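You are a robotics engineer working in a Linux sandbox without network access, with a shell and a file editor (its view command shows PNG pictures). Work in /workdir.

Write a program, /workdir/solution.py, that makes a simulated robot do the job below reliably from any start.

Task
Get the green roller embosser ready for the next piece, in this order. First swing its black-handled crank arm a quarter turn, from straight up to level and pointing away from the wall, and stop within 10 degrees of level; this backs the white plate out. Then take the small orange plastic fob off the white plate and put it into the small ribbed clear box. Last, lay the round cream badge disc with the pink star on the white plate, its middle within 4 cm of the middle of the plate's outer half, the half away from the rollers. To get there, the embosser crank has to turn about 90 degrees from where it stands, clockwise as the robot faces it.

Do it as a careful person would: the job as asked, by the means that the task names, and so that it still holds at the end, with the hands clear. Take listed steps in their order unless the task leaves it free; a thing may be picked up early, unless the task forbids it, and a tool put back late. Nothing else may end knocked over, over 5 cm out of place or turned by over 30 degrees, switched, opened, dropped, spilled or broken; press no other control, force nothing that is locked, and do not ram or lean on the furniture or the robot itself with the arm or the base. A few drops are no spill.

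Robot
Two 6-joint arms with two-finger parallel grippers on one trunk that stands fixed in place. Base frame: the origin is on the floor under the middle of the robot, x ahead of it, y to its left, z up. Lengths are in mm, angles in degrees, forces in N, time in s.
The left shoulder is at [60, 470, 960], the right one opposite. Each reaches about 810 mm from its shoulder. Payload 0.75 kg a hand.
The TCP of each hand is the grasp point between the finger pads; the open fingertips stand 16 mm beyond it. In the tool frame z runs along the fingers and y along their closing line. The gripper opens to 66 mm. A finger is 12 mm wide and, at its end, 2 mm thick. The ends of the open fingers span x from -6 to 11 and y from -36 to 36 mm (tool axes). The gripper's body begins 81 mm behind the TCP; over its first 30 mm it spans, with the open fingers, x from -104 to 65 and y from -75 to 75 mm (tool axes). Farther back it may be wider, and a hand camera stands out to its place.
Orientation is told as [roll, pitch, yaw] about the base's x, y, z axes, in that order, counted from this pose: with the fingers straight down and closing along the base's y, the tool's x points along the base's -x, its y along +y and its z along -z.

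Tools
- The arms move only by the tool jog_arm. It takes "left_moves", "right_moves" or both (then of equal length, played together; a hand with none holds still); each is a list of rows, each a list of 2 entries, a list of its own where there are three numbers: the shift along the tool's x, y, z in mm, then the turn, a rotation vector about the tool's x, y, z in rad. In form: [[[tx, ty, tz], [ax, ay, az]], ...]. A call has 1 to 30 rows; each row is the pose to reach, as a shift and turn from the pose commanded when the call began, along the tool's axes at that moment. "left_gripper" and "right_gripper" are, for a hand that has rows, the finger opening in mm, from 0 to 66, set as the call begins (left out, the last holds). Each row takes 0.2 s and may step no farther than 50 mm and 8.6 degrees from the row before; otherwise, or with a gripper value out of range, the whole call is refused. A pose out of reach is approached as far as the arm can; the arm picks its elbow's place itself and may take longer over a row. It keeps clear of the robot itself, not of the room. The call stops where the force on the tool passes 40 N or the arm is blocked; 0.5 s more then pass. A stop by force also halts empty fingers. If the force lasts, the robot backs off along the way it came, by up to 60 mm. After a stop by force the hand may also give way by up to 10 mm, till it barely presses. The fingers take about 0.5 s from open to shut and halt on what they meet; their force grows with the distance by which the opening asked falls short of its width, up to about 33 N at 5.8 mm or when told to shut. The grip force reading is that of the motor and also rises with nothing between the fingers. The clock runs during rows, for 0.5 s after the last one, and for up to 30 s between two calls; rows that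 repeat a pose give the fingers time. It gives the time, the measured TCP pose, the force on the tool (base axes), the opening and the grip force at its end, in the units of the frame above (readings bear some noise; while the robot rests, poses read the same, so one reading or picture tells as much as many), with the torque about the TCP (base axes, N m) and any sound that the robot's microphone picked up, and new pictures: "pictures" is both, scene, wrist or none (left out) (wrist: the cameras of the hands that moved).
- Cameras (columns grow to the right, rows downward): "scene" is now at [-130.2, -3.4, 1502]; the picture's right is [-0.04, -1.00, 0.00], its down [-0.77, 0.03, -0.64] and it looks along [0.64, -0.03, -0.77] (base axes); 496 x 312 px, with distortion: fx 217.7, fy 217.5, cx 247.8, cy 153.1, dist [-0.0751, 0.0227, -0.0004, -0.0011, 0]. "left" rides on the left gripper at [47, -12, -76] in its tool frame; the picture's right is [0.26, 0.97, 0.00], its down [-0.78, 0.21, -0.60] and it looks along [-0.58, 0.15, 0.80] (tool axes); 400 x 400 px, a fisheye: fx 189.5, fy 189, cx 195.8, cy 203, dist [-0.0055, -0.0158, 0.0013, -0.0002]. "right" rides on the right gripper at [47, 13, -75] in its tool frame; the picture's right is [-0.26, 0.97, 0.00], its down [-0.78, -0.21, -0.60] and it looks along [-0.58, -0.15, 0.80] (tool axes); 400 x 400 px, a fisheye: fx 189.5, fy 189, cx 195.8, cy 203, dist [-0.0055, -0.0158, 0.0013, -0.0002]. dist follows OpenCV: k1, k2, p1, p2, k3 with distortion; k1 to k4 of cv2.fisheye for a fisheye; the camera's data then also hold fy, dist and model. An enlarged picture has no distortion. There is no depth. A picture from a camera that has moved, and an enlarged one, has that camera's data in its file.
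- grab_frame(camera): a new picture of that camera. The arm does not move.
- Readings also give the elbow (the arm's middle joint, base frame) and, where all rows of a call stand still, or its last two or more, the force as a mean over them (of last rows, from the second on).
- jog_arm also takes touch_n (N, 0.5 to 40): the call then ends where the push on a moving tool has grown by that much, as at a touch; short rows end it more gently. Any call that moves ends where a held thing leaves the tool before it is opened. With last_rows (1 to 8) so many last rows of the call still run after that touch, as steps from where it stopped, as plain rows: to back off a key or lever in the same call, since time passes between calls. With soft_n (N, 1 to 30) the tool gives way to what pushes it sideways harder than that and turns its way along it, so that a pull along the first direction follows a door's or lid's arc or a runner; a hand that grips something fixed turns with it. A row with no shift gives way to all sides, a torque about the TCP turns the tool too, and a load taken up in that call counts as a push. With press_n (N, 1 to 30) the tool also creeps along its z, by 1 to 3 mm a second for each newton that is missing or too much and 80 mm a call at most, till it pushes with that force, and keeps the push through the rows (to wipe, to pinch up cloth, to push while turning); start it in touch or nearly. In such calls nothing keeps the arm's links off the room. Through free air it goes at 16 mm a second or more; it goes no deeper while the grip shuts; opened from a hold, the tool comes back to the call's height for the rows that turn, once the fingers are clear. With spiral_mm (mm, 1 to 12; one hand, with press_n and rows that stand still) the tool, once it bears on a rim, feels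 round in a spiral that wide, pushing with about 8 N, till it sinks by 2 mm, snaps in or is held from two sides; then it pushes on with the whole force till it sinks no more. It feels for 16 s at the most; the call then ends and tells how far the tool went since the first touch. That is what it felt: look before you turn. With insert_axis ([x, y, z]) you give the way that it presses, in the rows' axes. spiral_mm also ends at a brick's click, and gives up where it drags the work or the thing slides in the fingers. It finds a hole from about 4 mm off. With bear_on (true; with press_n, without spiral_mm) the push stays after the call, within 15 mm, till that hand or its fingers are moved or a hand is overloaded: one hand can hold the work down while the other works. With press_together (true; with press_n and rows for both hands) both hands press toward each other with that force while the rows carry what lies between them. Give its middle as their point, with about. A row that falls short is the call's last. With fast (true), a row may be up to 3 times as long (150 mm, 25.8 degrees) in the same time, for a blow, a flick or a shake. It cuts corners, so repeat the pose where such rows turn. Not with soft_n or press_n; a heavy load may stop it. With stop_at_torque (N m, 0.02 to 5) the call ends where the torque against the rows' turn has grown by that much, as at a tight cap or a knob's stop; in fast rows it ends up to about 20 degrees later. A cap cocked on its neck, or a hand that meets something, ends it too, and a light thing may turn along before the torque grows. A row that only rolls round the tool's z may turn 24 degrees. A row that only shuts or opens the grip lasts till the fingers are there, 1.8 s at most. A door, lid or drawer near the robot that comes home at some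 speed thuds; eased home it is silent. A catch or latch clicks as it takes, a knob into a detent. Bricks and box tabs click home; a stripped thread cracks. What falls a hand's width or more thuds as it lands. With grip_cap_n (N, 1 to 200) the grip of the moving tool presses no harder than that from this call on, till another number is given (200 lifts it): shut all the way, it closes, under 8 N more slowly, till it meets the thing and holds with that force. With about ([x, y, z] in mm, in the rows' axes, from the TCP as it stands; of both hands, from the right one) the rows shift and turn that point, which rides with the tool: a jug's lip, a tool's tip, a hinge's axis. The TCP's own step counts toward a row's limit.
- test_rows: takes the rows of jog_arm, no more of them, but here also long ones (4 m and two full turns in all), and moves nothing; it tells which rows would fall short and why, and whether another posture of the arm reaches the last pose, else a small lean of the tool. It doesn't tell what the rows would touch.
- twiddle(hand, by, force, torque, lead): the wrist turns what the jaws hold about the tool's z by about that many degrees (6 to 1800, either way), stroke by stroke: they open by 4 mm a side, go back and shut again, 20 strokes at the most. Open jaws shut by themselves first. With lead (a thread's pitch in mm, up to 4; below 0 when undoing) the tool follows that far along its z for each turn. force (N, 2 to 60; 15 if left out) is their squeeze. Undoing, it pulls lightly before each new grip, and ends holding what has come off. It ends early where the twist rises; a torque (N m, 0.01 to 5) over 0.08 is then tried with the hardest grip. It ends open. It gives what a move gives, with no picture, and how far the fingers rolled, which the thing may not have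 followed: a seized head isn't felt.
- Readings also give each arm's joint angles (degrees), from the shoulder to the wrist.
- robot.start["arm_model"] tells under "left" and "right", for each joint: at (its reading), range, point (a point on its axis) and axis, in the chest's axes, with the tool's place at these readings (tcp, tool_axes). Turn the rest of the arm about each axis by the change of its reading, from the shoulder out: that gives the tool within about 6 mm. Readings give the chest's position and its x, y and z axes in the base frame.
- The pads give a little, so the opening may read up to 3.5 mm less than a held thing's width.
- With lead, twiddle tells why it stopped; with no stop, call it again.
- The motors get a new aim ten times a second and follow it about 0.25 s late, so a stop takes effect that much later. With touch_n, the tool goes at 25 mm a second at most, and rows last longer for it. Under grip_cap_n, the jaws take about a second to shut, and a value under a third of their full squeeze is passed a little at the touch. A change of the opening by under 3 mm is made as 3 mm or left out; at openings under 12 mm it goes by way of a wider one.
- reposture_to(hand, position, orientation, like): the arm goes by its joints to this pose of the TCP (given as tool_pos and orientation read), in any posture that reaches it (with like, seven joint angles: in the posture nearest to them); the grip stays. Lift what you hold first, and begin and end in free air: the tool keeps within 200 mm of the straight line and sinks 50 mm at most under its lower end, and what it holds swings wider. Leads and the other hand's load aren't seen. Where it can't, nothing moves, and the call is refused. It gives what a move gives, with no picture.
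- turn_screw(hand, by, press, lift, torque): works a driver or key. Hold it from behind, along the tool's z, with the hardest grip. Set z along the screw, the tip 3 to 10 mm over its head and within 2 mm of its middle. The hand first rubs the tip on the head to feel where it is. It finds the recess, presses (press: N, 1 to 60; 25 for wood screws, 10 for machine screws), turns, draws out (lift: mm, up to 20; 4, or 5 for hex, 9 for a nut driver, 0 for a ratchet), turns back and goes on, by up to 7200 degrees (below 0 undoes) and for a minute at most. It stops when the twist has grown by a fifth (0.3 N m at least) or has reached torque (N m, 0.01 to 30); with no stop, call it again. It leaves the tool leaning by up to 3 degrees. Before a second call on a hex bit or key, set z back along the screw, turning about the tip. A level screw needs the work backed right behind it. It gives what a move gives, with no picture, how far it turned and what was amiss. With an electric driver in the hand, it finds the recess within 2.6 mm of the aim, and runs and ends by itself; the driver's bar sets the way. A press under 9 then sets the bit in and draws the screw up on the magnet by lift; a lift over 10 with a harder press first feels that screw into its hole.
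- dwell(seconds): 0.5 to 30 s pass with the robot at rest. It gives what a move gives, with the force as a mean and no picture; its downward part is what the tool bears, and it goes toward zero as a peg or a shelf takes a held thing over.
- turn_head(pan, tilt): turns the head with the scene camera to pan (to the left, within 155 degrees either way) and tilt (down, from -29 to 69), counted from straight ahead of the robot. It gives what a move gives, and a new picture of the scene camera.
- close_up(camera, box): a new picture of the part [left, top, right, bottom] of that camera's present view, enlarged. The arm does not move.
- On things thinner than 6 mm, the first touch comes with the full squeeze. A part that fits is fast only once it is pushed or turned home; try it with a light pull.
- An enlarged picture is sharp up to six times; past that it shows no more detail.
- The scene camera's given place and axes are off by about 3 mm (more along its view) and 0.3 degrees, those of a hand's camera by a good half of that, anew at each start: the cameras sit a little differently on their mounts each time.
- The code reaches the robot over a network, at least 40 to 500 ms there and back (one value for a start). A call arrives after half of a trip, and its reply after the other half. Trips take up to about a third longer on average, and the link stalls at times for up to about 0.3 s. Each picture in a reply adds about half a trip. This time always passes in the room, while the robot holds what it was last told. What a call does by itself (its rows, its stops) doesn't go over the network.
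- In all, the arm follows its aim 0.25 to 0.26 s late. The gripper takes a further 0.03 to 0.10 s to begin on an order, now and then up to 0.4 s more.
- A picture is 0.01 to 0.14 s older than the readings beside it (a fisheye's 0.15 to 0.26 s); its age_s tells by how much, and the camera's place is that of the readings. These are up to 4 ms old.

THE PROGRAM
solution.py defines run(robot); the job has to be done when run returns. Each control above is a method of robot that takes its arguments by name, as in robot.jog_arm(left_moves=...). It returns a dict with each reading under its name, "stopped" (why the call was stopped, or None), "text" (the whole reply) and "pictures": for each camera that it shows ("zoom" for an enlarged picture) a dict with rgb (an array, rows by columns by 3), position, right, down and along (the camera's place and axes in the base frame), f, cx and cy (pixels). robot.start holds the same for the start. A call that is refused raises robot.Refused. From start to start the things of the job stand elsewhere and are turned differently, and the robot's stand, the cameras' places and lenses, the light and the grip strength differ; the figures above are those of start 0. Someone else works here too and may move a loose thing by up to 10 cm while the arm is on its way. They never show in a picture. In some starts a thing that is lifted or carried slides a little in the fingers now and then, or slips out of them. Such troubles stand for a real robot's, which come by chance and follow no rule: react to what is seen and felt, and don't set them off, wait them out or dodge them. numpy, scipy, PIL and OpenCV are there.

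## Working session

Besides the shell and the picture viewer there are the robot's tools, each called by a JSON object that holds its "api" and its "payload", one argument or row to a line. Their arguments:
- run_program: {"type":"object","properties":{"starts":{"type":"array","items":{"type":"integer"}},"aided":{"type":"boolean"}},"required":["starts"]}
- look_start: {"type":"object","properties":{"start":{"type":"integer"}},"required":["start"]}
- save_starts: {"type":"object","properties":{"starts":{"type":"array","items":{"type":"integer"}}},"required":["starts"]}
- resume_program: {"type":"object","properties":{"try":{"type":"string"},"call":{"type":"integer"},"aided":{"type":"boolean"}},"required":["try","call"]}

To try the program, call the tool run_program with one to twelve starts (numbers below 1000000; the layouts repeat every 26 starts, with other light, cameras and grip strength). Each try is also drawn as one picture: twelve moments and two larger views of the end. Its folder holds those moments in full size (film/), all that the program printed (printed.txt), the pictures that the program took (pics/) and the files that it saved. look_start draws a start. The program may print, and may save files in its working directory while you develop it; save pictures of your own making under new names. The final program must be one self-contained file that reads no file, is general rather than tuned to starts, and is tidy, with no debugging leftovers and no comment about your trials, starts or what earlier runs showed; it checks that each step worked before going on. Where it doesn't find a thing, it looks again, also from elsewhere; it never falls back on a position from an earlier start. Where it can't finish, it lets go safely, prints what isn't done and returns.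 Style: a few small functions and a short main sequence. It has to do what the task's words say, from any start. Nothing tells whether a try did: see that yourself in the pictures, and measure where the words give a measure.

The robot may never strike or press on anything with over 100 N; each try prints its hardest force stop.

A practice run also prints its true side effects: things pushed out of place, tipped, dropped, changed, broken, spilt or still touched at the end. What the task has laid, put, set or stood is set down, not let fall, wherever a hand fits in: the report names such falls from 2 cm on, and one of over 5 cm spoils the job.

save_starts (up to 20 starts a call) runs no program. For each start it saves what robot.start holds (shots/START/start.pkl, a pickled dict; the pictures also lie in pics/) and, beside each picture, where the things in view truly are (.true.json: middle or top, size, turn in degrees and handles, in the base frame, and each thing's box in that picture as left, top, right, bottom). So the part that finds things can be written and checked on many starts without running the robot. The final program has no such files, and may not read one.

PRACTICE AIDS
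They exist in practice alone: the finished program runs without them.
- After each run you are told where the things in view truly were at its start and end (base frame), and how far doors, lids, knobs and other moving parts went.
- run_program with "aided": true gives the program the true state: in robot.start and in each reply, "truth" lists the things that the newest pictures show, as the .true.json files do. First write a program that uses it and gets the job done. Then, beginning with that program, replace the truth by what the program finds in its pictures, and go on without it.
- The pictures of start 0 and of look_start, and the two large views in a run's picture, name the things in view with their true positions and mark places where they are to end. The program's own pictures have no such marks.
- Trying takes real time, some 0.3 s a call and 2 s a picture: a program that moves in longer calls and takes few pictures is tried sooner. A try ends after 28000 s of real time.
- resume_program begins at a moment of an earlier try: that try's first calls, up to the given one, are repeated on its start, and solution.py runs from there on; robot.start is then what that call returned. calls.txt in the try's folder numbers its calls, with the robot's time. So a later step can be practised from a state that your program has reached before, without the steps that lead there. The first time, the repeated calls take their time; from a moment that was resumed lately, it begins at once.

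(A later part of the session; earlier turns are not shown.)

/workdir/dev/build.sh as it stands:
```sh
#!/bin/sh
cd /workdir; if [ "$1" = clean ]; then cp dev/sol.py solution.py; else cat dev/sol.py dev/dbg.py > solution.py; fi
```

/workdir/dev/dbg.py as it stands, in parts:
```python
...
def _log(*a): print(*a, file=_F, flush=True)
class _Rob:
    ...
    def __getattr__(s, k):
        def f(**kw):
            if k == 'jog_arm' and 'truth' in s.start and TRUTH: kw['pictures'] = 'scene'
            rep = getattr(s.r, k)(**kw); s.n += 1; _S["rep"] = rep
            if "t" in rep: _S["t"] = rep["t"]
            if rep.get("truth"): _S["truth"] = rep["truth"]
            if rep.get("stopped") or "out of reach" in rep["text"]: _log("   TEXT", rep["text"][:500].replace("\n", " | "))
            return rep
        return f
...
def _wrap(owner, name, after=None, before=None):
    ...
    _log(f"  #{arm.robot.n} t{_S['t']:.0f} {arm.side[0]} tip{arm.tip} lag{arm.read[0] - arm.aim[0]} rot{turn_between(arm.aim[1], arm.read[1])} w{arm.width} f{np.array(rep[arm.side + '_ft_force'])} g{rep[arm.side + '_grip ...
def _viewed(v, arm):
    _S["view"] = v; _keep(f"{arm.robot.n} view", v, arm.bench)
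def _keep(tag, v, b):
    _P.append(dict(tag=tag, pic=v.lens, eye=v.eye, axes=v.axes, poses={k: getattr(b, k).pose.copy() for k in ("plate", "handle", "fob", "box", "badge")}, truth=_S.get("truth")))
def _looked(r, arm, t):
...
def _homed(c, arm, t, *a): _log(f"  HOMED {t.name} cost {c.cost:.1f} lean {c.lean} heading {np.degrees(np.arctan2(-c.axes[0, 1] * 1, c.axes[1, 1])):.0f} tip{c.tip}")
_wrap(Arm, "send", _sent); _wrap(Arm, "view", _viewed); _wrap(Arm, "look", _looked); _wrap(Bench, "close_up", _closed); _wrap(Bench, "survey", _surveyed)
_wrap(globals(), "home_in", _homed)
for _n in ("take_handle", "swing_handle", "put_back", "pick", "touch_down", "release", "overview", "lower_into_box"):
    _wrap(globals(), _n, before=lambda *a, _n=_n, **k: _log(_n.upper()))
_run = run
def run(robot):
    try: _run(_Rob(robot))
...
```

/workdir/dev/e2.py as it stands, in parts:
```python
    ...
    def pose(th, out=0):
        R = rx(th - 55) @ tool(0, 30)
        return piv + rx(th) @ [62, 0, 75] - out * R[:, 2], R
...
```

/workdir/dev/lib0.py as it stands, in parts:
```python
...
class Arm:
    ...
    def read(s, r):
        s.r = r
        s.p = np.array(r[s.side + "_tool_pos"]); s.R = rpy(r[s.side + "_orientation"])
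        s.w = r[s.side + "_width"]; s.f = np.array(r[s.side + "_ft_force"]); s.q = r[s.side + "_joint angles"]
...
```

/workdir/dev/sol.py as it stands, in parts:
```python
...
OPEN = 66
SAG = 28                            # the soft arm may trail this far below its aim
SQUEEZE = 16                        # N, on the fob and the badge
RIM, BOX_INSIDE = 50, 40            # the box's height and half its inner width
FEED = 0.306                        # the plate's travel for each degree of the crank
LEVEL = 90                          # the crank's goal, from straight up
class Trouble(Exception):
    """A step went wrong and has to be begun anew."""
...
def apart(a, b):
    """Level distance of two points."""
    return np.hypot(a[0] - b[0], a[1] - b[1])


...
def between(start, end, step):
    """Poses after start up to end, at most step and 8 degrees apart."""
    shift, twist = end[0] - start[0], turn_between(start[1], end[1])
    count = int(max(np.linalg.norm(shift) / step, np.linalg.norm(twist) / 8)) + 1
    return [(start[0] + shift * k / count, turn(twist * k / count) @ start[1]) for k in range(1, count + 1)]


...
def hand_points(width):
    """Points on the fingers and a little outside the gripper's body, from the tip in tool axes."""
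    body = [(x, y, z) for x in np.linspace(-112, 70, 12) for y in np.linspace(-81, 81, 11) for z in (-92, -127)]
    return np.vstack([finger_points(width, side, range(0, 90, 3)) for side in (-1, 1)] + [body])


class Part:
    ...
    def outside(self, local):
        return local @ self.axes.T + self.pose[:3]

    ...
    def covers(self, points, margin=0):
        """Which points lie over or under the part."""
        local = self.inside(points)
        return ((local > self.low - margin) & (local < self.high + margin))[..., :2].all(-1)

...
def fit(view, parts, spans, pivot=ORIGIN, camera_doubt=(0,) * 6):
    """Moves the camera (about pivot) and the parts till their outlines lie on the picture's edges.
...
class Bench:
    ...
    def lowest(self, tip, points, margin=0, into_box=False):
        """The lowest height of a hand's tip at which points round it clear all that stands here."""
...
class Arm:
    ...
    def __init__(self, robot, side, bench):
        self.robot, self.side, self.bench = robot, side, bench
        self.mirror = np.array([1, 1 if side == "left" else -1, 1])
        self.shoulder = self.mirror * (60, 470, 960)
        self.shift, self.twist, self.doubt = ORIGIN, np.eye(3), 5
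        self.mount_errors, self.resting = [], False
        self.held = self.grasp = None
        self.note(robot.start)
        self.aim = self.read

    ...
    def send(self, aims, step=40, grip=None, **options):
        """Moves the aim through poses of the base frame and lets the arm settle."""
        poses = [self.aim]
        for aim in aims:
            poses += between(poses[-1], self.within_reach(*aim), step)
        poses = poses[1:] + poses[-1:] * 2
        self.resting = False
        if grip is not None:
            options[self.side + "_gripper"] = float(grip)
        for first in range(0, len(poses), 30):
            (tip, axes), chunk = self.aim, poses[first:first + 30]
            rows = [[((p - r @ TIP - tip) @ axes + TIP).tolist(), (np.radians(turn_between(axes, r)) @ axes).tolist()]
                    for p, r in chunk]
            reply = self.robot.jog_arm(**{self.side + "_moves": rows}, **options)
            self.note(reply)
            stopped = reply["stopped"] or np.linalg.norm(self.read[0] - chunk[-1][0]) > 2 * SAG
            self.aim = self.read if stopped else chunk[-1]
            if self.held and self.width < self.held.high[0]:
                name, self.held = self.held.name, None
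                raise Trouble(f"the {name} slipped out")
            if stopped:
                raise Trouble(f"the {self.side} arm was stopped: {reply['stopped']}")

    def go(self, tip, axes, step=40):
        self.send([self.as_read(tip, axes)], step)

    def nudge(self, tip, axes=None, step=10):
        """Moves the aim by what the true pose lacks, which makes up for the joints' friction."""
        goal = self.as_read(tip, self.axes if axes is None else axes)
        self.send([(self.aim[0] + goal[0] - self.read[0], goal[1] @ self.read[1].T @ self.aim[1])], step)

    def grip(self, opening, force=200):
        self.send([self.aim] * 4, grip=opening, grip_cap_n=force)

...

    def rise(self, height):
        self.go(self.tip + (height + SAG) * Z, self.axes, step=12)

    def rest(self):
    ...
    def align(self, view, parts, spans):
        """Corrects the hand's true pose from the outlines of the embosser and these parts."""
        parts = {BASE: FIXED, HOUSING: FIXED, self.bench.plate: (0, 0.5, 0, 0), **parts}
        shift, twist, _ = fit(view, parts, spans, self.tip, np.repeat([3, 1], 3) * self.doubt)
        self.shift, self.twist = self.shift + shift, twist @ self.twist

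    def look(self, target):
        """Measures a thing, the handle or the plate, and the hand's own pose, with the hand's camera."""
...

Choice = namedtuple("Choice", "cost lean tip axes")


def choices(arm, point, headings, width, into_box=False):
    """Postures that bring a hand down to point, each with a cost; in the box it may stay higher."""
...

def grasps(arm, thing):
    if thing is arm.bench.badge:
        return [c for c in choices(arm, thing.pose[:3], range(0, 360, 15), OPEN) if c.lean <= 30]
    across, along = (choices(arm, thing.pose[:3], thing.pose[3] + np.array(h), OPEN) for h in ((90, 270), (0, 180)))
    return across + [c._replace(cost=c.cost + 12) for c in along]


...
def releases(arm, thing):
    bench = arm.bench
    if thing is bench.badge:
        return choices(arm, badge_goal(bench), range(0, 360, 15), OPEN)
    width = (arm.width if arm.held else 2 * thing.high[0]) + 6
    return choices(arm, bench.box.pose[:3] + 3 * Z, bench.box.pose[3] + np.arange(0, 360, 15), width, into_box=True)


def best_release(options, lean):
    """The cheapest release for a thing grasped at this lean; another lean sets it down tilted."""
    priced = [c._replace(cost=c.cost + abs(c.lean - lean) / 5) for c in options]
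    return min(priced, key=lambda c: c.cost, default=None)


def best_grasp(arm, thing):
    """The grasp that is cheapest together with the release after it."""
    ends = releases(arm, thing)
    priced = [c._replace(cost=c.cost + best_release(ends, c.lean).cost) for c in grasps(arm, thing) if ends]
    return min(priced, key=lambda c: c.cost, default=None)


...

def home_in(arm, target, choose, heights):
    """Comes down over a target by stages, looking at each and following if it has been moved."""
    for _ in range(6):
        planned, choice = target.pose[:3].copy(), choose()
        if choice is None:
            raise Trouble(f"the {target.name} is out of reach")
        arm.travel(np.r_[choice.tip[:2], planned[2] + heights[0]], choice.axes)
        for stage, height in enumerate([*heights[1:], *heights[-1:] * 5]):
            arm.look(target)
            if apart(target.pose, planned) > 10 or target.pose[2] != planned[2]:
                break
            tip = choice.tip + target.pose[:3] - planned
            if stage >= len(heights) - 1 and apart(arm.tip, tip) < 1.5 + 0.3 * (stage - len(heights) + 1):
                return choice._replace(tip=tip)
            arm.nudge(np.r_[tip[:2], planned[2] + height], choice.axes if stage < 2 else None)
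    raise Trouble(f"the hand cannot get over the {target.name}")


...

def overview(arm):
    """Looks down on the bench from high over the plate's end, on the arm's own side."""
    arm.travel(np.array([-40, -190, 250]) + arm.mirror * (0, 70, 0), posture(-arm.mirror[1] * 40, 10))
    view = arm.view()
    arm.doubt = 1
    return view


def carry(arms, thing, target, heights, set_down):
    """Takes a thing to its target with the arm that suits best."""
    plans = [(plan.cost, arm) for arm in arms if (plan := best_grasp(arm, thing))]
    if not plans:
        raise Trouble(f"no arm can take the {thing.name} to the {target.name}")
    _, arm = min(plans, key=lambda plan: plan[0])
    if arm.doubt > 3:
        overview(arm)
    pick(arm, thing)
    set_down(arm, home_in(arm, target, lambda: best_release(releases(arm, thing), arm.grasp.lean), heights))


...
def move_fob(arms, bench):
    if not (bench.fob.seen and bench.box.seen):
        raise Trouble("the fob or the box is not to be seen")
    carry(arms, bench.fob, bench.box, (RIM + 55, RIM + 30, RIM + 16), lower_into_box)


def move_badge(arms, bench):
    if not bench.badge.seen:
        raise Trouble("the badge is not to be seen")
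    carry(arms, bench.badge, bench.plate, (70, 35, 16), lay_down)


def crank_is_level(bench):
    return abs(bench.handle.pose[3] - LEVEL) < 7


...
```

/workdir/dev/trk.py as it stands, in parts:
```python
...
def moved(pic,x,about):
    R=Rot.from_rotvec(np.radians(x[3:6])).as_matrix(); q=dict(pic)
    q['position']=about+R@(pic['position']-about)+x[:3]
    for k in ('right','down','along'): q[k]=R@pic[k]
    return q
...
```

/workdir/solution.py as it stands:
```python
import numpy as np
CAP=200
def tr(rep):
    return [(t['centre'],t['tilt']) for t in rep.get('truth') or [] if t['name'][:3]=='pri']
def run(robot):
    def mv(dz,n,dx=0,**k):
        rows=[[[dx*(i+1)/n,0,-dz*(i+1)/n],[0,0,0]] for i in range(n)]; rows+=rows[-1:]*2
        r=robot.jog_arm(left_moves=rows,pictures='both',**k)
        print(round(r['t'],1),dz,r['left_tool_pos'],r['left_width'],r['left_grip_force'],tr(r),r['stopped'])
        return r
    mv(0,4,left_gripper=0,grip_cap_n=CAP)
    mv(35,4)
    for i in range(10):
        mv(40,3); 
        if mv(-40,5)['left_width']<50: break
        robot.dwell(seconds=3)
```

View /workdir/dev/a.png

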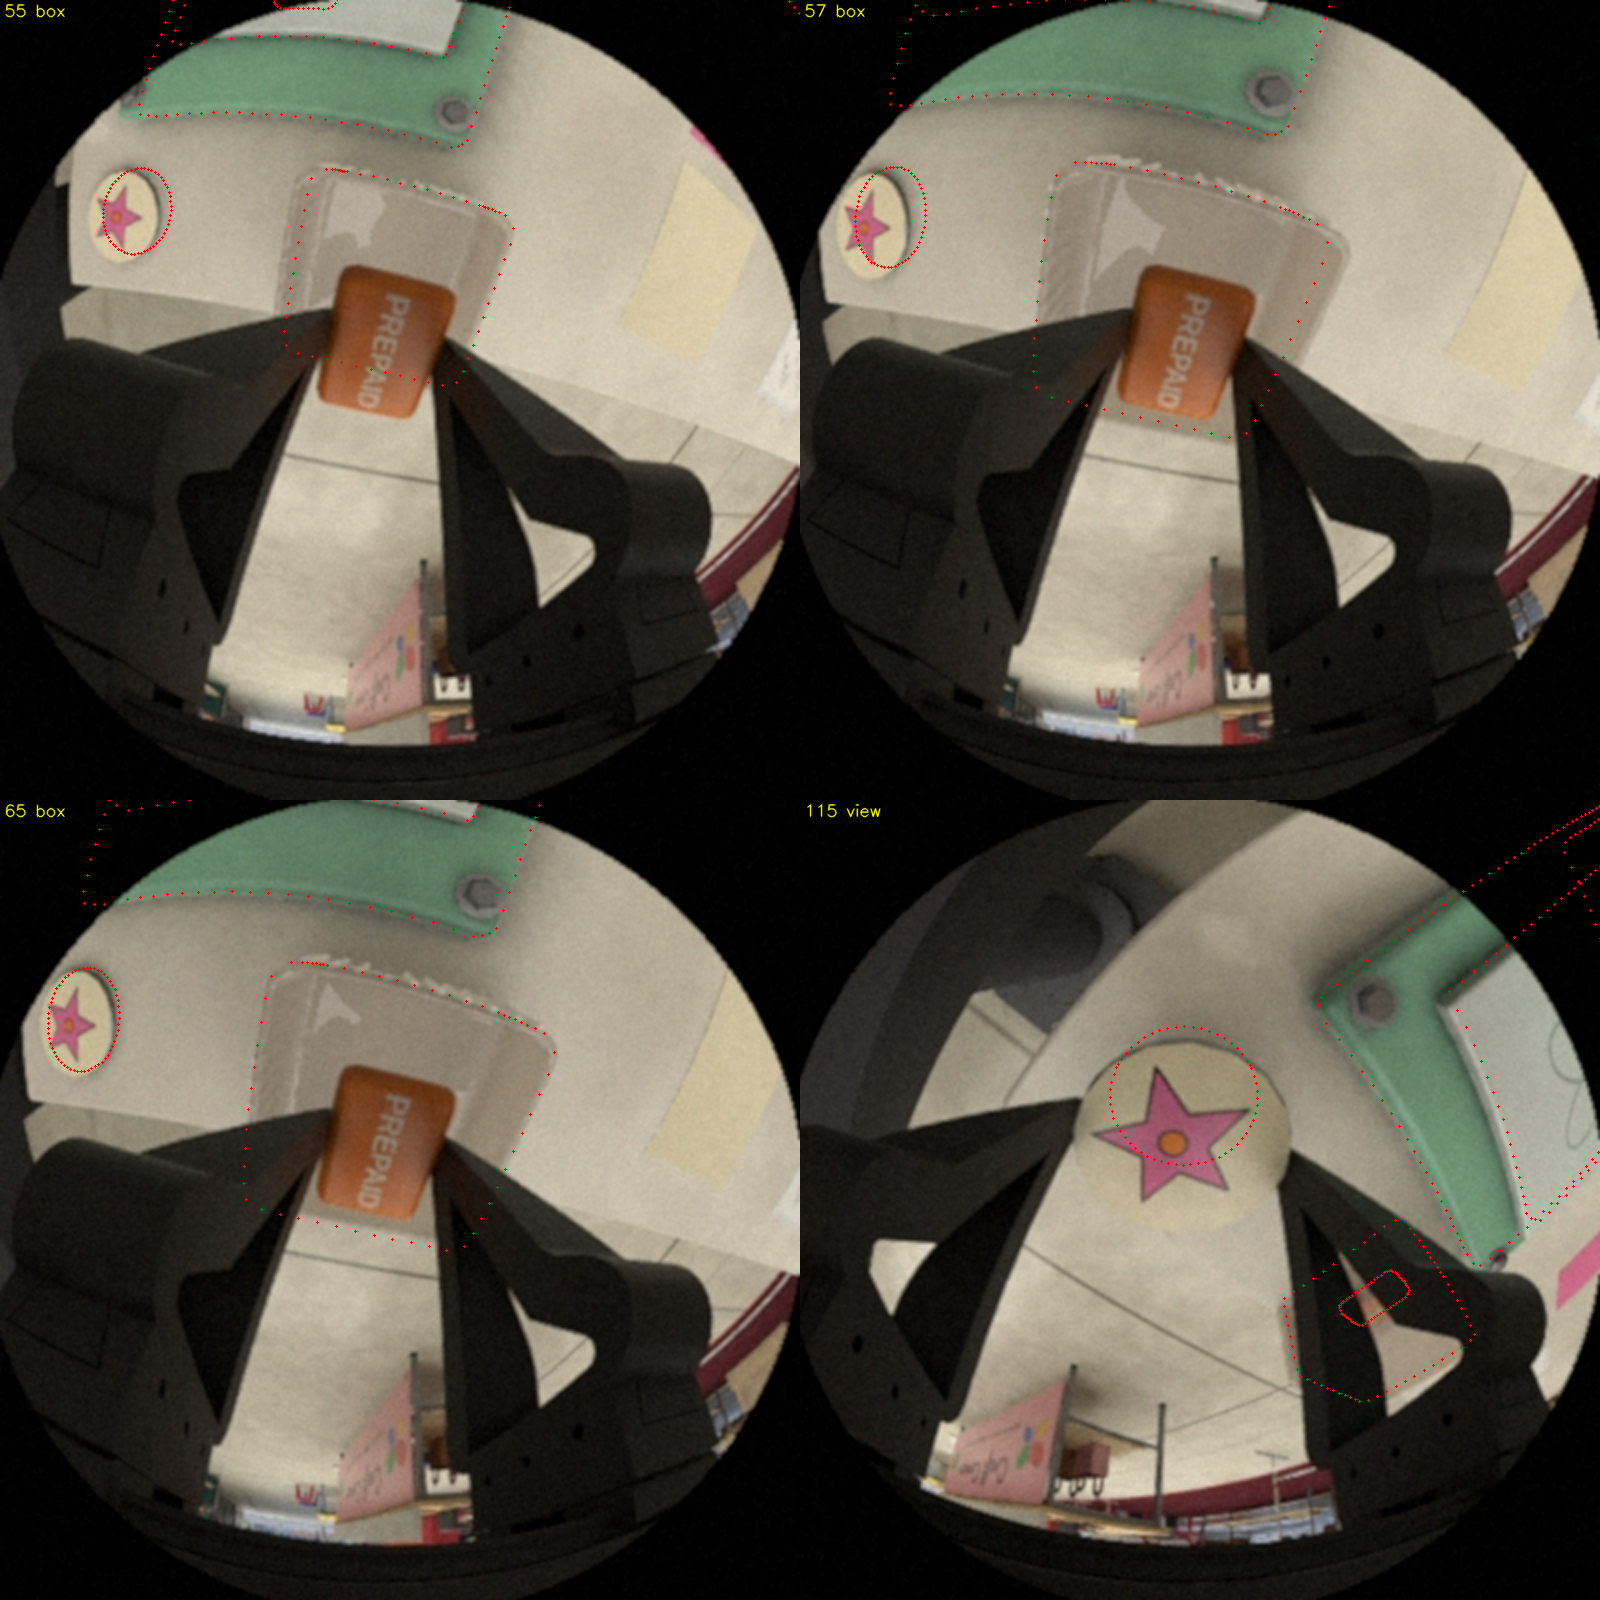

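```bash
cd /workdir; cp dev/sol.py dev/sol_v1.py; python3 - <<'E'
s=open('dev/sol.py').read()
def rep(a,b,n=1):
    global s
    assert s.count(a)==n,(a,s.count(a)); s=s.replace(a,b)

rep('''SQUEEZE = 16                        # N, on the fob and the badge
''','''SQUEEZE = 16                        # N, on the fob and the badge
CLEARANCE = 10                      # under a carried thing
''')
rep('''        self.held = self.grasp = None
''','''        self.held = None
''')
rep('''            if self.held and self.width < self.held.high[0]:
                name, self.held = self.held.name, None
                raise Trouble(f"the {name} slipped out")
''','''            if self.held and (self.width < 0.7 * self.held.width or "left the tool" in (reply["stopped"] or "")):
                name = self.held.thing.name
                self.release(self.held.width + 7)
                raise Trouble(f"the {name} slipped out")
''')
rep('''    def rise(self, height):
        self.go(self.tip + (height + SAG) * Z, self.axes, step=12)
''','''    def glide(self, tip, axes):
        """Carries the held thing to over tip, step by step, no higher than the way asks for."""
        shape = np.vstack([hand_points(self.width), self.held.points])
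        way = [(self.tip, self.axes)] + between((self.tip, self.axes), (tip, axes), 30)
        height = max(self.bench.lowest(p, shape @ r.T) for p, r in way) + CLEARANCE
        for _ in range(4):
            if self.tip[2] < height - 3:
                self.nudge(np.r_[way[0][0][:2], height])
        for p, r in way[1:]:
            self.nudge(np.r_[p[:2], height], r, step=16)
        self.doubt = 1.6

    def lower(self, tip):
        """Brings the hand down to tip, or till it rests lightly on something; returns what it lacks."""
        for _ in range(10):
            before = self.tip[2]
            drop = min(before - tip[2], max(before - tip[2] - 3, 2))
            if drop < 0.6:
                break
            self.nudge(np.r_[tip[:2], before - drop], step=5)
            if before - self.tip[2] < 0.3 * drop and self.read[0][2] - self.aim[0][2] > 4:
                break
        return self.tip[2] - tip[2]

    def release(self, opening):
        self.held = None
        self.grip(min(opening, OPEN))
        self.go(self.tip + (45 + SAG) * Z, self.axes, step=12)
''')
rep('''        shift, twist, _ = fit(view, parts, spans, self.tip, np.repeat([3, 1], 3) * self.doubt)
''','''        shift, twist, _ = fit(view, parts, spans, self.tip, np.repeat([1.2, 0.3], 3) * self.doubt)
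''')
rep('''Choice = namedtuple("Choice", "cost lean tip axes")
''','''Choice = namedtuple("Choice", "cost lean tip axes")
Hold = namedtuple("Hold", "thing width points choice shift twist")
''')
rep('''def grasps(arm, thing):
    if thing is arm.bench.badge:
        return [c for c in choices(arm, thing.pose[:3], range(0, 360, 15), OPEN) if c.lean <= 30]
    across, along = (choices(arm, thing.pose[:3], thing.pose[3] + np.array(h), OPEN) for h in ((90, 270), (0, 180)))
''','''def grasps(arm, thing):
    if thing is arm.bench.badge:
        return [c for c in choices(arm, thing.pose[:3], range(0, 360, 15), OPEN) if c.lean <= 30]
    across, along = (choices(arm, thing.pose[:3], thing.pose[3] + np.array(h), OPEN) for h in ((90, 270), (0, 180)))
''')
a=s.index('def home_in('); b=s.index('def overview(')
s=s[:a]+'''def home_in(arm, target, choose, heights, tolerance):
    """Comes down over a target by stages, looking at each and following if it has been moved."""
    for _ in range(6):
        planned, choice = target.pose[:3].copy(), choose()
        if choice is None:
            raise Trouble(f"the {target.name} is out of reach")
        (arm.glide if arm.held else arm.travel)(choice.tip + 70 * Z, choice.axes)
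        for stage, height in enumerate([*heights, *heights[-1:] * 5], -len(heights)):
            arm.look(target)
            if apart(target.pose, planned) > 10 or target.pose[2] != planned[2]:
                break
            tip = choice.tip + target.pose[:3] - planned
            if stage >= 0 and apart(arm.tip, tip) < tolerance + 0.3 * stage:
                return choice._replace(tip=tip)
            arm.nudge(tip + height * Z, choice.axes if stage < 0 else None)
    raise Trouble(f"the hand cannot get over the {target.name}")


def land(arm, tip, gap):
    """Lowers the hand on to the bench, but stops short of the plate, which would slide under it."""
    on_plate = arm.bench.plate.covers(tip)
    return arm.lower(tip + (gap if on_plate else -1.5) * Z) < 8


def pick(arm, thing):
    choice = home_in(arm, thing, lambda: best_grasp(arm, thing), (35, 16), 1.5)
    place = thing.pose.copy()
    landed = land(arm, choice.tip, thing.high[2] / 4)
    arm.look(thing)
    if not landed or apart(thing.pose, place) > 6:
        arm.release(OPEN)
        raise Trouble(f"the fingers are not round the {thing.name}")
    arm.grip(0, SQUEEZE)
    if not 2 * thing.high[0] - 5 < arm.width < 2 * thing.high[1] + 5:
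        arm.release(OPEN)
        raise Trouble(f"the fingers missed the {thing.name}")
    points = (thing.outside(thing.corners * (1.4, 1.4, 1)) - arm.tip) @ arm.axes
    arm.held = Hold(thing, arm.width, points, choice, arm.shift, arm.twist)


def lay_down(arm, choice):
    land(arm, choice.tip, 3)
    arm.release(OPEN)


def lower_into_box(arm, choice):
    if arm.lower(choice.tip + Z) > 12:
        raise Trouble("the hand does not get into the box")
    arm.release(arm.width + 7)


def put_back(arm):
    """Returns what the hand holds to where it was taken from."""
    choice, arm.shift, arm.twist = arm.held.choice, arm.held.shift, arm.held.twist
    arm.glide(choice.tip, choice.axes)
    lay_down(arm, choice)


'''+s[b:]
rep('''    set_down(arm, home_in(arm, target, lambda: best_release(releases(arm, thing), arm.grasp.lean), heights))
''','''    lean = arm.held.choice.lean
    set_down(arm, home_in(arm, target, lambda: best_release(releases(arm, thing), lean), heights, 3))
''')
rep("(RIM + 55, RIM + 30, RIM + 16), lower_into_box","[20], lower_into_box")
rep("carry(arms, bench.badge, bench.plate, (70, 35, 16), lay_down)","carry(arms, bench.badge, bench.plate, [9], lay_down)")
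rep("- LEVEL) < 7","- LEVEL) < 8")
open('dev/sol.py','w').write(s)

d=open('dev/dbg.py').read()
d=d.replace('''def _viewed(v, arm):
    _S["view"] = v; _keep(f"{arm.robot.n} view", v, arm.bench)''','''def _pre(arm):
    b = arm.bench
    _S["pre"] = dict(side=arm.side, read=arm.read, shift=arm.shift, twist=arm.twist, doubt=arm.doubt, width=arm.width, held=arm.held and arm.held.thing.name, mount=list(arm.mount_errors), frame=b.frame.pose.copy(), q=_S.get(arm.side + "q"),
                     poses={k: getattr(b, k).pose.copy() for k in ("plate", "handle", "fob", "box", "badge")})
def _viewed(v, arm):
    _S["view"] = v; _S["arm"] = arm; _keep(f"{arm.robot.n} view", v, arm.bench)''')
d=d.replace('''truth=_S.get("truth")))''','''truth=_S.get("truth"), pre=None if "survey" in tag else _S.get("pre"), post=None if "survey" in tag else (_S["arm"].shift, _S["arm"].twist)))''')
d=d.replace('_wrap(Arm, "view", _viewed)','_wrap(Arm, "view", _viewed, _pre)')
d=d.replace('''            if "t" in rep: _S["t"] = rep["t"]
''','''            if "t" in rep: _S["t"] = rep["t"]
            for sd in ("left", "right"):
                if sd + "_joint angles" in rep: _S[sd + "q"] = rep[sd + "_joint angles"]
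''')
d=d.replace('''"put_back", "pick", "touch_down", "release", "overview"''','''"put_back", "pick", "land", "overview"''')
d=d.replace('''_run = run
''','''for _n in ("glide", "release"):
    _wrap(Arm, _n, before=lambda *a, _n=_n, **k: _log(_n.upper()))
_run = run
''')
open('dev/dbg.py','w').write(d)
E
grep -n "grasp\b" dev/sol.py; sh dev/build.sh; python3 -c "import ast;ast.parse(open('solution.py').read())"
```

```text
621:def best_grasp(arm, thing):
622:    """The grasp that is cheapest together with the release after it."""
655:    choice = home_in(arm, thing, lambda: best_grasp(arm, thing), (35, 16), 1.5)
698:    plans = [(plan.cost, arm) for arm in arms if (plan := best_grasp(arm, thing))]
```

{"api": "run_program", "payload": {
  "starts": [0,5,6,8],
  "aided": true
}}

```text
start 0: the program ran to its end; ended at 532 s after 255 calls; force stops 0; side effects: clear box was pushed out of place; clear box is still touched; picture: runs/013_start0/film.png
truly, at the start (base frame, mm): embosser crank middle [501.0, 250.0, 977.0], turned to 180.0 degrees (shut 0.0, open 720.0); prepaid fob middle [370.0, 145.0, 835.0], turned -90.0 degrees; ribbed clear box middle [440.0, -25.0, 825.0], turned -90.0 degrees; printed badge front middle [280.0, -20.0, 802.0], turned -90.0 degrees; embosser platen top top [370.0, 195.0, 831.0], turned 0.0 degrees; embosser roller middle [370.0, 250.0, 853.0], turned to 143.2 degrees (shut 0.0, open 360.0); embosser platen middle [370.0, 195.0, 826.0], slid to 55.0 (shut 0.0, open 220.0)
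truly, at the end (base frame, mm): embosser crank middle [501.0, 198.0, 919.0], turned to 83.8 degrees (shut 0.0, open 720.0); prepaid fob middle [290.0, 381.0, 1136.0], turned -2.0 degrees; ribbed clear box middle [279.0, 378.0, 1157.0], turned -8.0 degrees; printed badge front middle [280.0, -20.0, 802.0], turned -90.0 degrees; embosser platen top top [370.0, 166.0, 831.0], turned 0.0 degrees; embosser roller middle [370.0, 250.0, 853.0], turned to 66.7 degrees (shut 0.0, open 360.0); glitter shaker middle [553.0, 584.0, 1278.0], turned 0.0 degrees; glitter shaker middle [598.0, 584.0, 1278.0], turned 3.0 degrees; embosser platen middle [370.0, 166.0, 826.0], slid to 25.6 (shut 0.0, open 220.0); taped case of key rings middle [570.0, 655.0, 1310.0], turned 0.0 degrees; glitter shaker middle [641.0, 584.0, 1278.0], turned 13.0 degrees
truly, parts that move: embosser crank turns from 0 (shut) to 720 (open) degrees: 180 at the start, 83.8 to 180 on the way, 83.8 at the end; embosser roller turns from 0 (shut) to 360 (open) degrees: 143.2 at the start, 66.7 to 143.2 on the way, 66.7 at the end; embosser platen slides from 0 (shut) to 220 (open) mm: 55 at the start, 25.6 to 55 on the way, 25.6 at the end
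Trouble: the hand camera does not see the crank handle
Trouble: the hand camera does not see the crank handle
Trouble: the hand camera does not see the crank handle
Trouble: the hand camera does not see the crank handle
Trouble: the hand camera does not see the crank handle
Trouble: the hand camera does not see the crank handle
Trouble: the hand camera does not see the crank handle
Trouble: the hand camera does not see the crank handle
Trouble: the hand camera does not see the crank handle
Not done: turn the crank level; put the fob into the box; lay the badge on the plate

start 5: the program ran to its end; ended at 191 s after 116 calls; force stops 0; side effects: none; picture: runs/013_start5/film.png
truly, at the start (base frame, mm): embosser crank middle [501.0, 350.0, 977.0], turned to 180.0 degrees (shut 0.0, open 720.0); prepaid fob middle [370.0, 245.0, 835.0], turned -90.0 degrees; ribbed clear box middle [440.0, 75.0, 825.0], turned -90.0 degrees; printed badge front middle [280.0, 80.0, 802.0], turned -90.0 degrees; embosser platen top top [370.0, 295.0, 831.0], turned 0.0 degrees; embosser platen middle [370.0, 295.0, 826.0], slid to 55.0 (shut 0.0, open 220.0)
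truly, at the end (base frame, mm): embosser crank middle [501.0, 298.0, 920.0], turned to 84.8 degrees (shut 0.0, open 720.0); prepaid fob middle [436.0, 72.0, 808.0], turned -90.0 degrees; ribbed clear box middle [436.0, 76.0, 825.0], turned -90.0 degrees; printed badge front middle [372.0, 217.0, 833.0], turned -103.0 degrees; embosser platen top top [370.0, 266.0, 831.0], turned 0.0 degrees; embosser roller middle [370.0, 350.0, 853.0], turned to 67.5 degrees (shut 0.0, open 360.0); embosser platen middle [370.0, 266.0, 826.0], slid to 25.9 (shut 0.0, open 220.0); glitter shaker middle [510.0, 684.0, 1278.0], turned 8.0 degrees; glitter shaker middle [553.0, 684.0, 1278.0], turned 0.0 degrees
truly, parts that move: embosser crank turns from 0 (shut) to 720 (open) degrees: 180 at the start, 84.8 to 180.8 on the way, 84.8 at the end; embosser platen slides from 0 (shut) to 220 (open) mm: 55 at the start, 25.9 to 55.3 on the way, 25.9 at the end; embosser roller turns from 0 (shut) to 360 (open) degrees: 71.3 at the start, 67.5 to 71.3 on the way, 67.5 at the end
All done.

start 6: the program ran to its end; ended at 194 s after 122 calls; force stops 0; side effects: none; picture: runs/013_start6/film.png
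truly, at the start (base frame, mm): embosser crank middle [501.0, 200.0, 977.0], turned to 180.0 degrees (shut 0.0, open 720.0); prepaid fob middle [370.0, 95.0, 835.0], turned -90.0 degrees; ribbed clear box middle [440.0, -75.0, 825.0], turned -90.0 degrees; printed badge front middle [280.0, -70.0, 802.0], turned -90.0 degrees; embosser platen top top [370.0, 145.0, 831.0], turned 0.0 degrees; glitter shaker middle [510.0, 534.0, 1278.0], turned 8.0 degrees; glitter shaker middle [553.0, 534.0, 1278.0], turned 0.0 degrees; glitter shaker middle [598.0, 534.0, 1278.0], turned 3.0 degrees; taped case of key rings middle [570.0, 605.0, 1310.0], turned 0.0 degrees; glitter shaker middle [641.0, 534.0, 1278.0], turned 13.0 degrees; embosser roller middle [370.0, 200.0, 853.0], turned to 143.2 degrees (shut 0.0, open 360.0); glitter shaker middle [699.0, 532.0, 1278.0], turned 12.0 degrees
truly, at the end (base frame, mm): embosser crank middle [501.0, 148.0, 924.0], turned to 88.6 degrees (shut 0.0, open 720.0); prepaid fob middle [434.0, -79.0, 808.0], turned -89.0 degrees; ribbed clear box middle [433.0, -77.0, 825.0], turned -90.0 degrees; printed badge front middle [372.0, 65.0, 833.0], turned -102.0 degrees; embosser platen top top [370.0, 117.0, 831.0], turned 0.0 degrees; embosser roller middle [370.0, 200.0, 853.0], turned to 70.5 degrees (shut 0.0, open 360.0); embosser platen middle [370.0, 117.0, 826.0], slid to 27.1 (shut 0.0, open 220.0)
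truly, parts that move: embosser crank turns from 0 (shut) to 720 (open) degrees: 180 at the start, 88.6 to 180 on the way, 88.6 at the end; embosser roller turns from 0 (shut) to 360 (open) degrees: 143.2 at the start, 70.5 to 143.2 on the way, 70.5 at the end; embosser platen slides from 0 (shut) to 220 (open) mm: 55 at the start, 27.1 to 55 on the way, 27.1 at the end
All done.

start 8: the program ran to its end; ended at 406 s after 236 calls; force stops 2, the hardest at 40 N; side effects: none; picture: runs/013_start8/film.png
truly, at the start (base frame, mm): embosser crank middle [551.0, 250.0, 977.0], turned to 180.0 degrees (shut 0.0, open 720.0); prepaid fob middle [420.0, 145.0, 835.0], turned -90.0 degrees; ribbed clear box middle [490.0, -25.0, 825.0], turned -90.0 degrees; printed badge front middle [330.0, -20.0, 802.0], turned -90.0 degrees; embosser platen top top [420.0, 195.0, 831.0], turned 0.0 degrees; glitter shaker middle [560.0, 584.0, 1278.0], turned 8.0 degrees; glitter shaker middle [603.0, 584.0, 1278.0], turned 0.0 degrees; glitter shaker middle [648.0, 584.0, 1278.0], turned 3.0 degrees; taped case of key rings middle [620.0, 655.0, 1310.0], turned 0.0 degrees; embosser roller middle [420.0, 250.0, 853.0], turned to 143.2 degrees (shut 0.0, open 360.0); glitter shaker middle [691.0, 584.0, 1278.0], turned 13.0 degrees; embosser platen middle [420.0, 195.0, 826.0], slid to 55.0 (shut 0.0, open 220.0)
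truly, at the end (base frame, mm): embosser crank middle [551.0, 198.0, 931.0], turned to 96.5 degrees (shut 0.0, open 720.0); prepaid fob middle [451.0, 170.0, 835.0], turned -90.0 degrees; ribbed clear box middle [480.0, -9.0, 825.0], turned -90.0 degrees; printed badge front middle [330.0, -20.0, 802.0], turned -90.0 degrees; embosser platen top top [420.0, 169.0, 831.0], turned 0.0 degrees; embosser roller middle [420.0, 250.0, 853.0], turned to 76.8 degrees (shut 0.0, open 360.0); embosser platen middle [420.0, 169.0, 826.0], slid to 29.5 (shut 0.0, open 220.0)
truly, parts that move: embosser crank turns from 0 (shut) to 720 (open) degrees: 180 at the start, 96.5 to 180 on the way, 96.5 at the end; embosser roller turns from 0 (shut) to 360 (open) degrees: 143.2 at the start, 76.8 to 143.2 on the way, 76.8 at the end; embosser platen slides from 0 (shut) to 220 (open) mm: 55 at the start, 29.5 to 55 on the way, 29.5 at the end
Trouble: the left arm was stopped: stopped in row 12 (left hand): the force on the tool passed its limit at 40 N (the readings are from after the stop); the commanded pose is now the measured one
Trouble: the left arm was stopped: stopped in row 14 (left hand): the force on the tool passed its limit at 40 N (the readings are from after the stop); the commanded pose is now the measured one
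Trouble: the fingers are not round the fob
Trouble: the hand cannot get over the box
Trouble: the hand cannot get over the box
Trouble: the fob is out of reach
Trouble: no arm can take the fob to the box
Trouble: no arm can take the fob to the box
Trouble: no arm can take the fob to the box
Trouble: no arm can take the fob to the box
Not done: put the fob into the box; lay the badge on the plate
```

```bash
cd /workdir; awk '/^PICK/{p=1} p' runs/013_start0/log.txt | cut -c1-200 | head -48
```

```text
PICK
  #48 t74 l tip[  -2.3 -131.3  103.6] lag[-1.8  1.1  2.1] rot[ 0.1 -0.   0.1] w65.9 f[-12.2  14.3  -1.1] g0.1 s482
  #49 LOOK fob[   0.2 -133.    31.     0.1] sc0.99 tip[  -1.8 -132.2  103.3] shift[4.3 0.5 3.7] twist[-2.2  2.   1.6]
  #50 t76 l tip[   2.6 -136.2   69.9] lag[ 0.6 -2.1  5.5] rot[-0.2 -0.3  0.1] w65.9 f[ 1.6 -1.9  7. ] g0.0 s477
  #51 LOOK fob[  -0.  -133.    31.    -0.1] sc0.95 tip[   2.7 -136.    69.6] shift[4.4 0.7 3.4] twist[-2.1  2.   1.7]
  #52 t78 l tip[   0.5 -132.6   46.6] lag[ 1.2 -1.7  4.6] rot[-0.4 -0.6  0.2] w65.9 f[ 2.7 -2.4  6.5] g0.1 s468
  #53 LOOK fob[   0.1 -133.1   31.    -0.5] sc0.85 tip[   0.9 -132.6   46. ] shift[4.8 0.7 2.8] twist[-2.   2.   1.8]
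  HOMED fob cost 14.1 lean 5 heading -90 tip[   0.1 -133.1   31.5]
LAND
  #54 t80 l tip[   1.1 -133.1   37. ] lag[ 2.2 -1.8  5.2] rot[-0.4 -0.6  0.2] w65.9 f[ 2.2 -2.4  5.5] g0.0 s466
  #55 t81 l tip[   0.2 -132.2   34.5] lag[ 2.3 -1.   4.7] rot[-0.4 -0.6  0.2] w65.9 f[ 1.9 -2.7  5.4] g0.1 s465
  #56 t82 l tip[  -0.4 -132.2   33.8] lag[ 1.8 -0.1  5.2] rot[-0.3 -0.5  0.2] w65.9 f[1.1 0.  5.2] g0.1 s464
  #57 LOOK fob[   0.3 -133.4   31.    -0.1] sc0.83 tip[  -0.4 -132.6   33.4] shift[4.9 0.2 2.4] twist[-2.   2.1  1.8]
  #58 t86 l tip[  -2.7 -134.1   31.8] lag[-0.6 -1.5  3.6] rot[-0.1 -0.2  0.1] w29.2 f[-2.5  2.6  6.5] g15.0 s465 TRUE crank 96.2 pre[  -3. -135.   36.]y-90t0
GLIDE
  #59 t88 l tip[  -6.8 -128.5   45.1] lag[ -4.6   4.  -19. ] rot[1.9 1.3 0. ] w29.2 f[-0.8  0.3 -9.1] g15.5 s470 TRUE pre[  -7. -130.   49.]y-90t2
  #60 t90 l tip[  -2.5 -134.1   67.7] lag[ -4.4   4.  -19.1] rot[ 2.   1.4 -0. ] w29.2 f[ -0.5  -0.2 -10.3] g15.6 s483 TRUE pre[  -3. -135.   71.]y-90t3
  #61 t91 l tip[  11.7 -160.6   85.1] lag[-2.2  0.7 -1.7] rot[ 0.7  0.3 -0.1] w29.2 f[-3.1  1.3  1.4] g15.0 s493 TRUE pre[  12. -161.   89.]y-90t4
  #62 t92 l tip[  21.  -178.3   70.6] lag[-3.2  2.9  1.2] rot[ 0.5 -0.1 -0.2] w29.2 f[-13.   15.    0.6] g15.1 s506 TRUE pre[  22. -178.   75.]y-90t5
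  #63 t94 l tip[  35.4 -204.6   67.8] lag[-2.1  2.   1.2] rot[ 0.3 -0.2 -0. ] w29.2 f[-14.5  16.8  -1.8] g14.8 s527 TRUE pre[  37. -204.   73.]y-90t8
  #64 t95 l tip[  47.3 -226.9   67. ] lag[-1.6  2.   0.5] rot[ 0.5 -0.2  0.1] w29.2 f[-16.1  18.3  -0.9] g14.8 s544 TRUE pre[  49. -226.   72.]y-90t10
  #65 t97 l tip[  59.9 -250.3   66.5] lag[-0.8  1.7 -0.8] rot[ 0.6 -0.2  0.2] w29.2 f[-18.6  21.5  -1.9] g15.7 s562 TRUE pre[  61. -249.   72.]y-90t13
  #66 t98 l tip[  71.5 -273.8   67.8] lag[-0.7  1.3 -0.6] rot[0.6 0.  0. ] w29.2 f[-20.6  23.7  -1.9] g15.1 s580 TRUE pre[  73. -272.   74.]y-90t15
  #67 LOOK box[  70.4 -274.8    0.     0.5] sc0.37 tip[  73.2 -272.7   69.1] shift[6.6 1.3 3.6] twist[-1.9  1.9  1.4]
  #68 t101 l tip[  73.5 -275.8   36. ] lag[2.3 0.2 4. ] rot[ 0.  -0.4  0. ] w29.2 f[0.  1.3 4.4] g15.8 s574 TRUE pre[  74. -275.   41.]y-89t16
  #69 LOOK box[  65.4 -267.     0.   -13.8] sc0.34 tip[  74.1 -276.    36.3] shift[7.2 1.1 3.9] twist[-1.9  1.9  1.3]
  #70 t104 l tip[  62.6 -263.3    8.6] lag[ -0.5   3.9 -18.8] rot[1.5 0.9 0.1] w29.2 f[ 20.8 -23.2  -1.7] g14.9 s561 TRUE pre[  63. -263.   13.]y-89t13 rib[  66. -272.   25.]y-88t0
  #71 LOOK box[  60.3 -258.3    0.   -32. ] sc0.26 tip[  62.3 -263.8    8.6] shift[7.  0.6 3.9] twist[-1.9  1.9  1.4]
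GLIDE
  #72 t108 l tip[  59.5 -263.9   57.9] lag[ -3.3   3.7 -28.4] rot[ 2.4  1.8 -0.1] w29.2 f[-0.7  1.3 -8.8] g15.9 s571 TRUE pre[  59. -263.   62.]y-89t12 rib[  64. -271.   25.]y-87t0
  #73 t109 l tip[  61.4 -266.2   71.7] lag[ -4.2   1.3 -24.2] rot[ 2.1  1.5 -0.3] w29.2 f[-4.2  4.4 -7.3] g15.4 s575 TRUE pre[  61. -265.   76.]y-89t13
  #74 t110 l tip[  65.5 -262.4   67.9] lag[ -0.7   1.9 -23.8] rot[ 1.9  1.4 -0.2] w29.2 f[ 23.4 -25.6   0. ] g15.4 s569 TRUE pre[  65. -261.   72.]y-82t12
  #75 t112 l tip[  61.1 -261.2   67.6] lag[ -1.4   3.1 -23.7] rot[ 1.9  1.4 -0.1] w29.2 f[ 18.5 -22.1  -2.9] g15.9 s565 TRUE pre[  61. -260.   71.]y-75t11
  #76 t113 l tip[  61.  -261.5   71.6] lag[ -1.9   3.3 -19.6] rot[ 1.8  1.3 -0.1] w29.2 f[-5.2  6.3 -7. ] g15.4 s567 TRUE pre[  60. -261.   75.]y-68t10
  #77 t114 l tip[  61.7 -260.9   72.4] lag[ -1.5   3.4 -14.7] rot[ 1.4  0.9 -0.3] w29.2 f[-0.3  1.5 -3.6] g15.3 s567 TRUE pre[  60. -260.   75.]y-61t9
  #78 t115 l tip[  62.4 -260.9   79.8] lag[-0.2  2.8 -2.5] rot[ 0.4  0.1 -0.4] w29.2 f[-14.7  21.4  -2.7] g15.8 s570 TRUE pre[  61. -260.   82.]y-53t8
  #79 t117 l tip[  60.6 -260.6   71.2] lag[-0.4  1.9  1.2] rot[ 0.1 -0.2 -0.1] w29.2 f[-17.1  25.1  -3.6] g15.1 s573 TRUE pre[  59. -260.   74.]y-46t7
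  #80 t118 l tip[  60.1 -259.1   67.7] lag[-0.9  1.7  1.5] rot[ 0.1 -0.1 -0.2] w29.2 f[-17.5  26.3  -3.1] g14.9 s578 TRUE pre[  58. -259.   70.]y-40t5
  #81 t119 l tip[  60.3 -258.3   66.5] lag[-0.9  1.7  0.5] rot[ 0.1 -0.   0.1] w29.2 f[-10.7  14.5   1.2] g15.7 s582 TRUE pre[  58. -258.   68.]y-32t4
  #82 LOOK box[  64.9 -270.5    0.     3.3] sc0.35 tip[  59.1 -257.4   64.5] shift[5.8 1.4 1.9] twist[-1.9  2.2  1.2]
GLIDE
  #83 t122 l tip[  58.3 -260.9   64.5] lag[-2.4  0.2 -0.5] rot[ 0.7 -0.   0.1] w29.2 f[-4.4  5.2  1.6] g15.5 s582 TRUE pre[  57. -261.   68.]y-40t4
  #84 t123 l tip[  61.1 -260.7   54.7] lag[ -2.1   0.6 -11.4] rot[ 1.2  0.4 -0.1] w29.2 f[ 14.4 -18.    2.5] g15.4 s579 TRUE pre[  60. -261.   59.]y-48t5
  #85 t124 l tip[  60.3 -262.    54.9] lag[ -3.3   1.7 -22. ] rot[2.2 1.1 0.1] w29.2 f[ 14.2 -19.1  -2.3] g15.0 s579 TRUE pre[  60. -262.   59.]y-55t5
  #86 t126 l tip[  63.2 -264.9   61.5] lag[ -2.5   1.6 -26. ] rot[ 2.2  1.4 -0. ] w29.2 f[ 21.  -28.5  -0.9] g15.7 s579 TRUE pre[  63. -265.   67.]y-63t7
  #87 t127 l tip[  62.  -266.1   63.3] lag[ -3.7   2.3 -28.2] rot[2.4 1.4 0. ] w29.2 f[  7.5 -10.1  -5.2] g15.2 s579 TRUE pre[  62. -266.   69.]y-71t7
  #88 t128 l tip[  64.6 -268.5   72.8] lag[ -3.    2.5 -20.9] rot[1.6 1.2 0. ] w29.2 f[-8.2  9.  -7.3] g15.3 s581 TRUE pre[  65. -269.   79.]y-79t9
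  #89 t129 l tip[  67.  -272.9   86. ] lag[-0.9  0.1 -0.3] rot[ 0.4 -0.4 -0. ] w29.2 f[-22.   26.1  -4. ] g15.3 s585 TRUE pre[  67. -273.   92.]y-87t10
```

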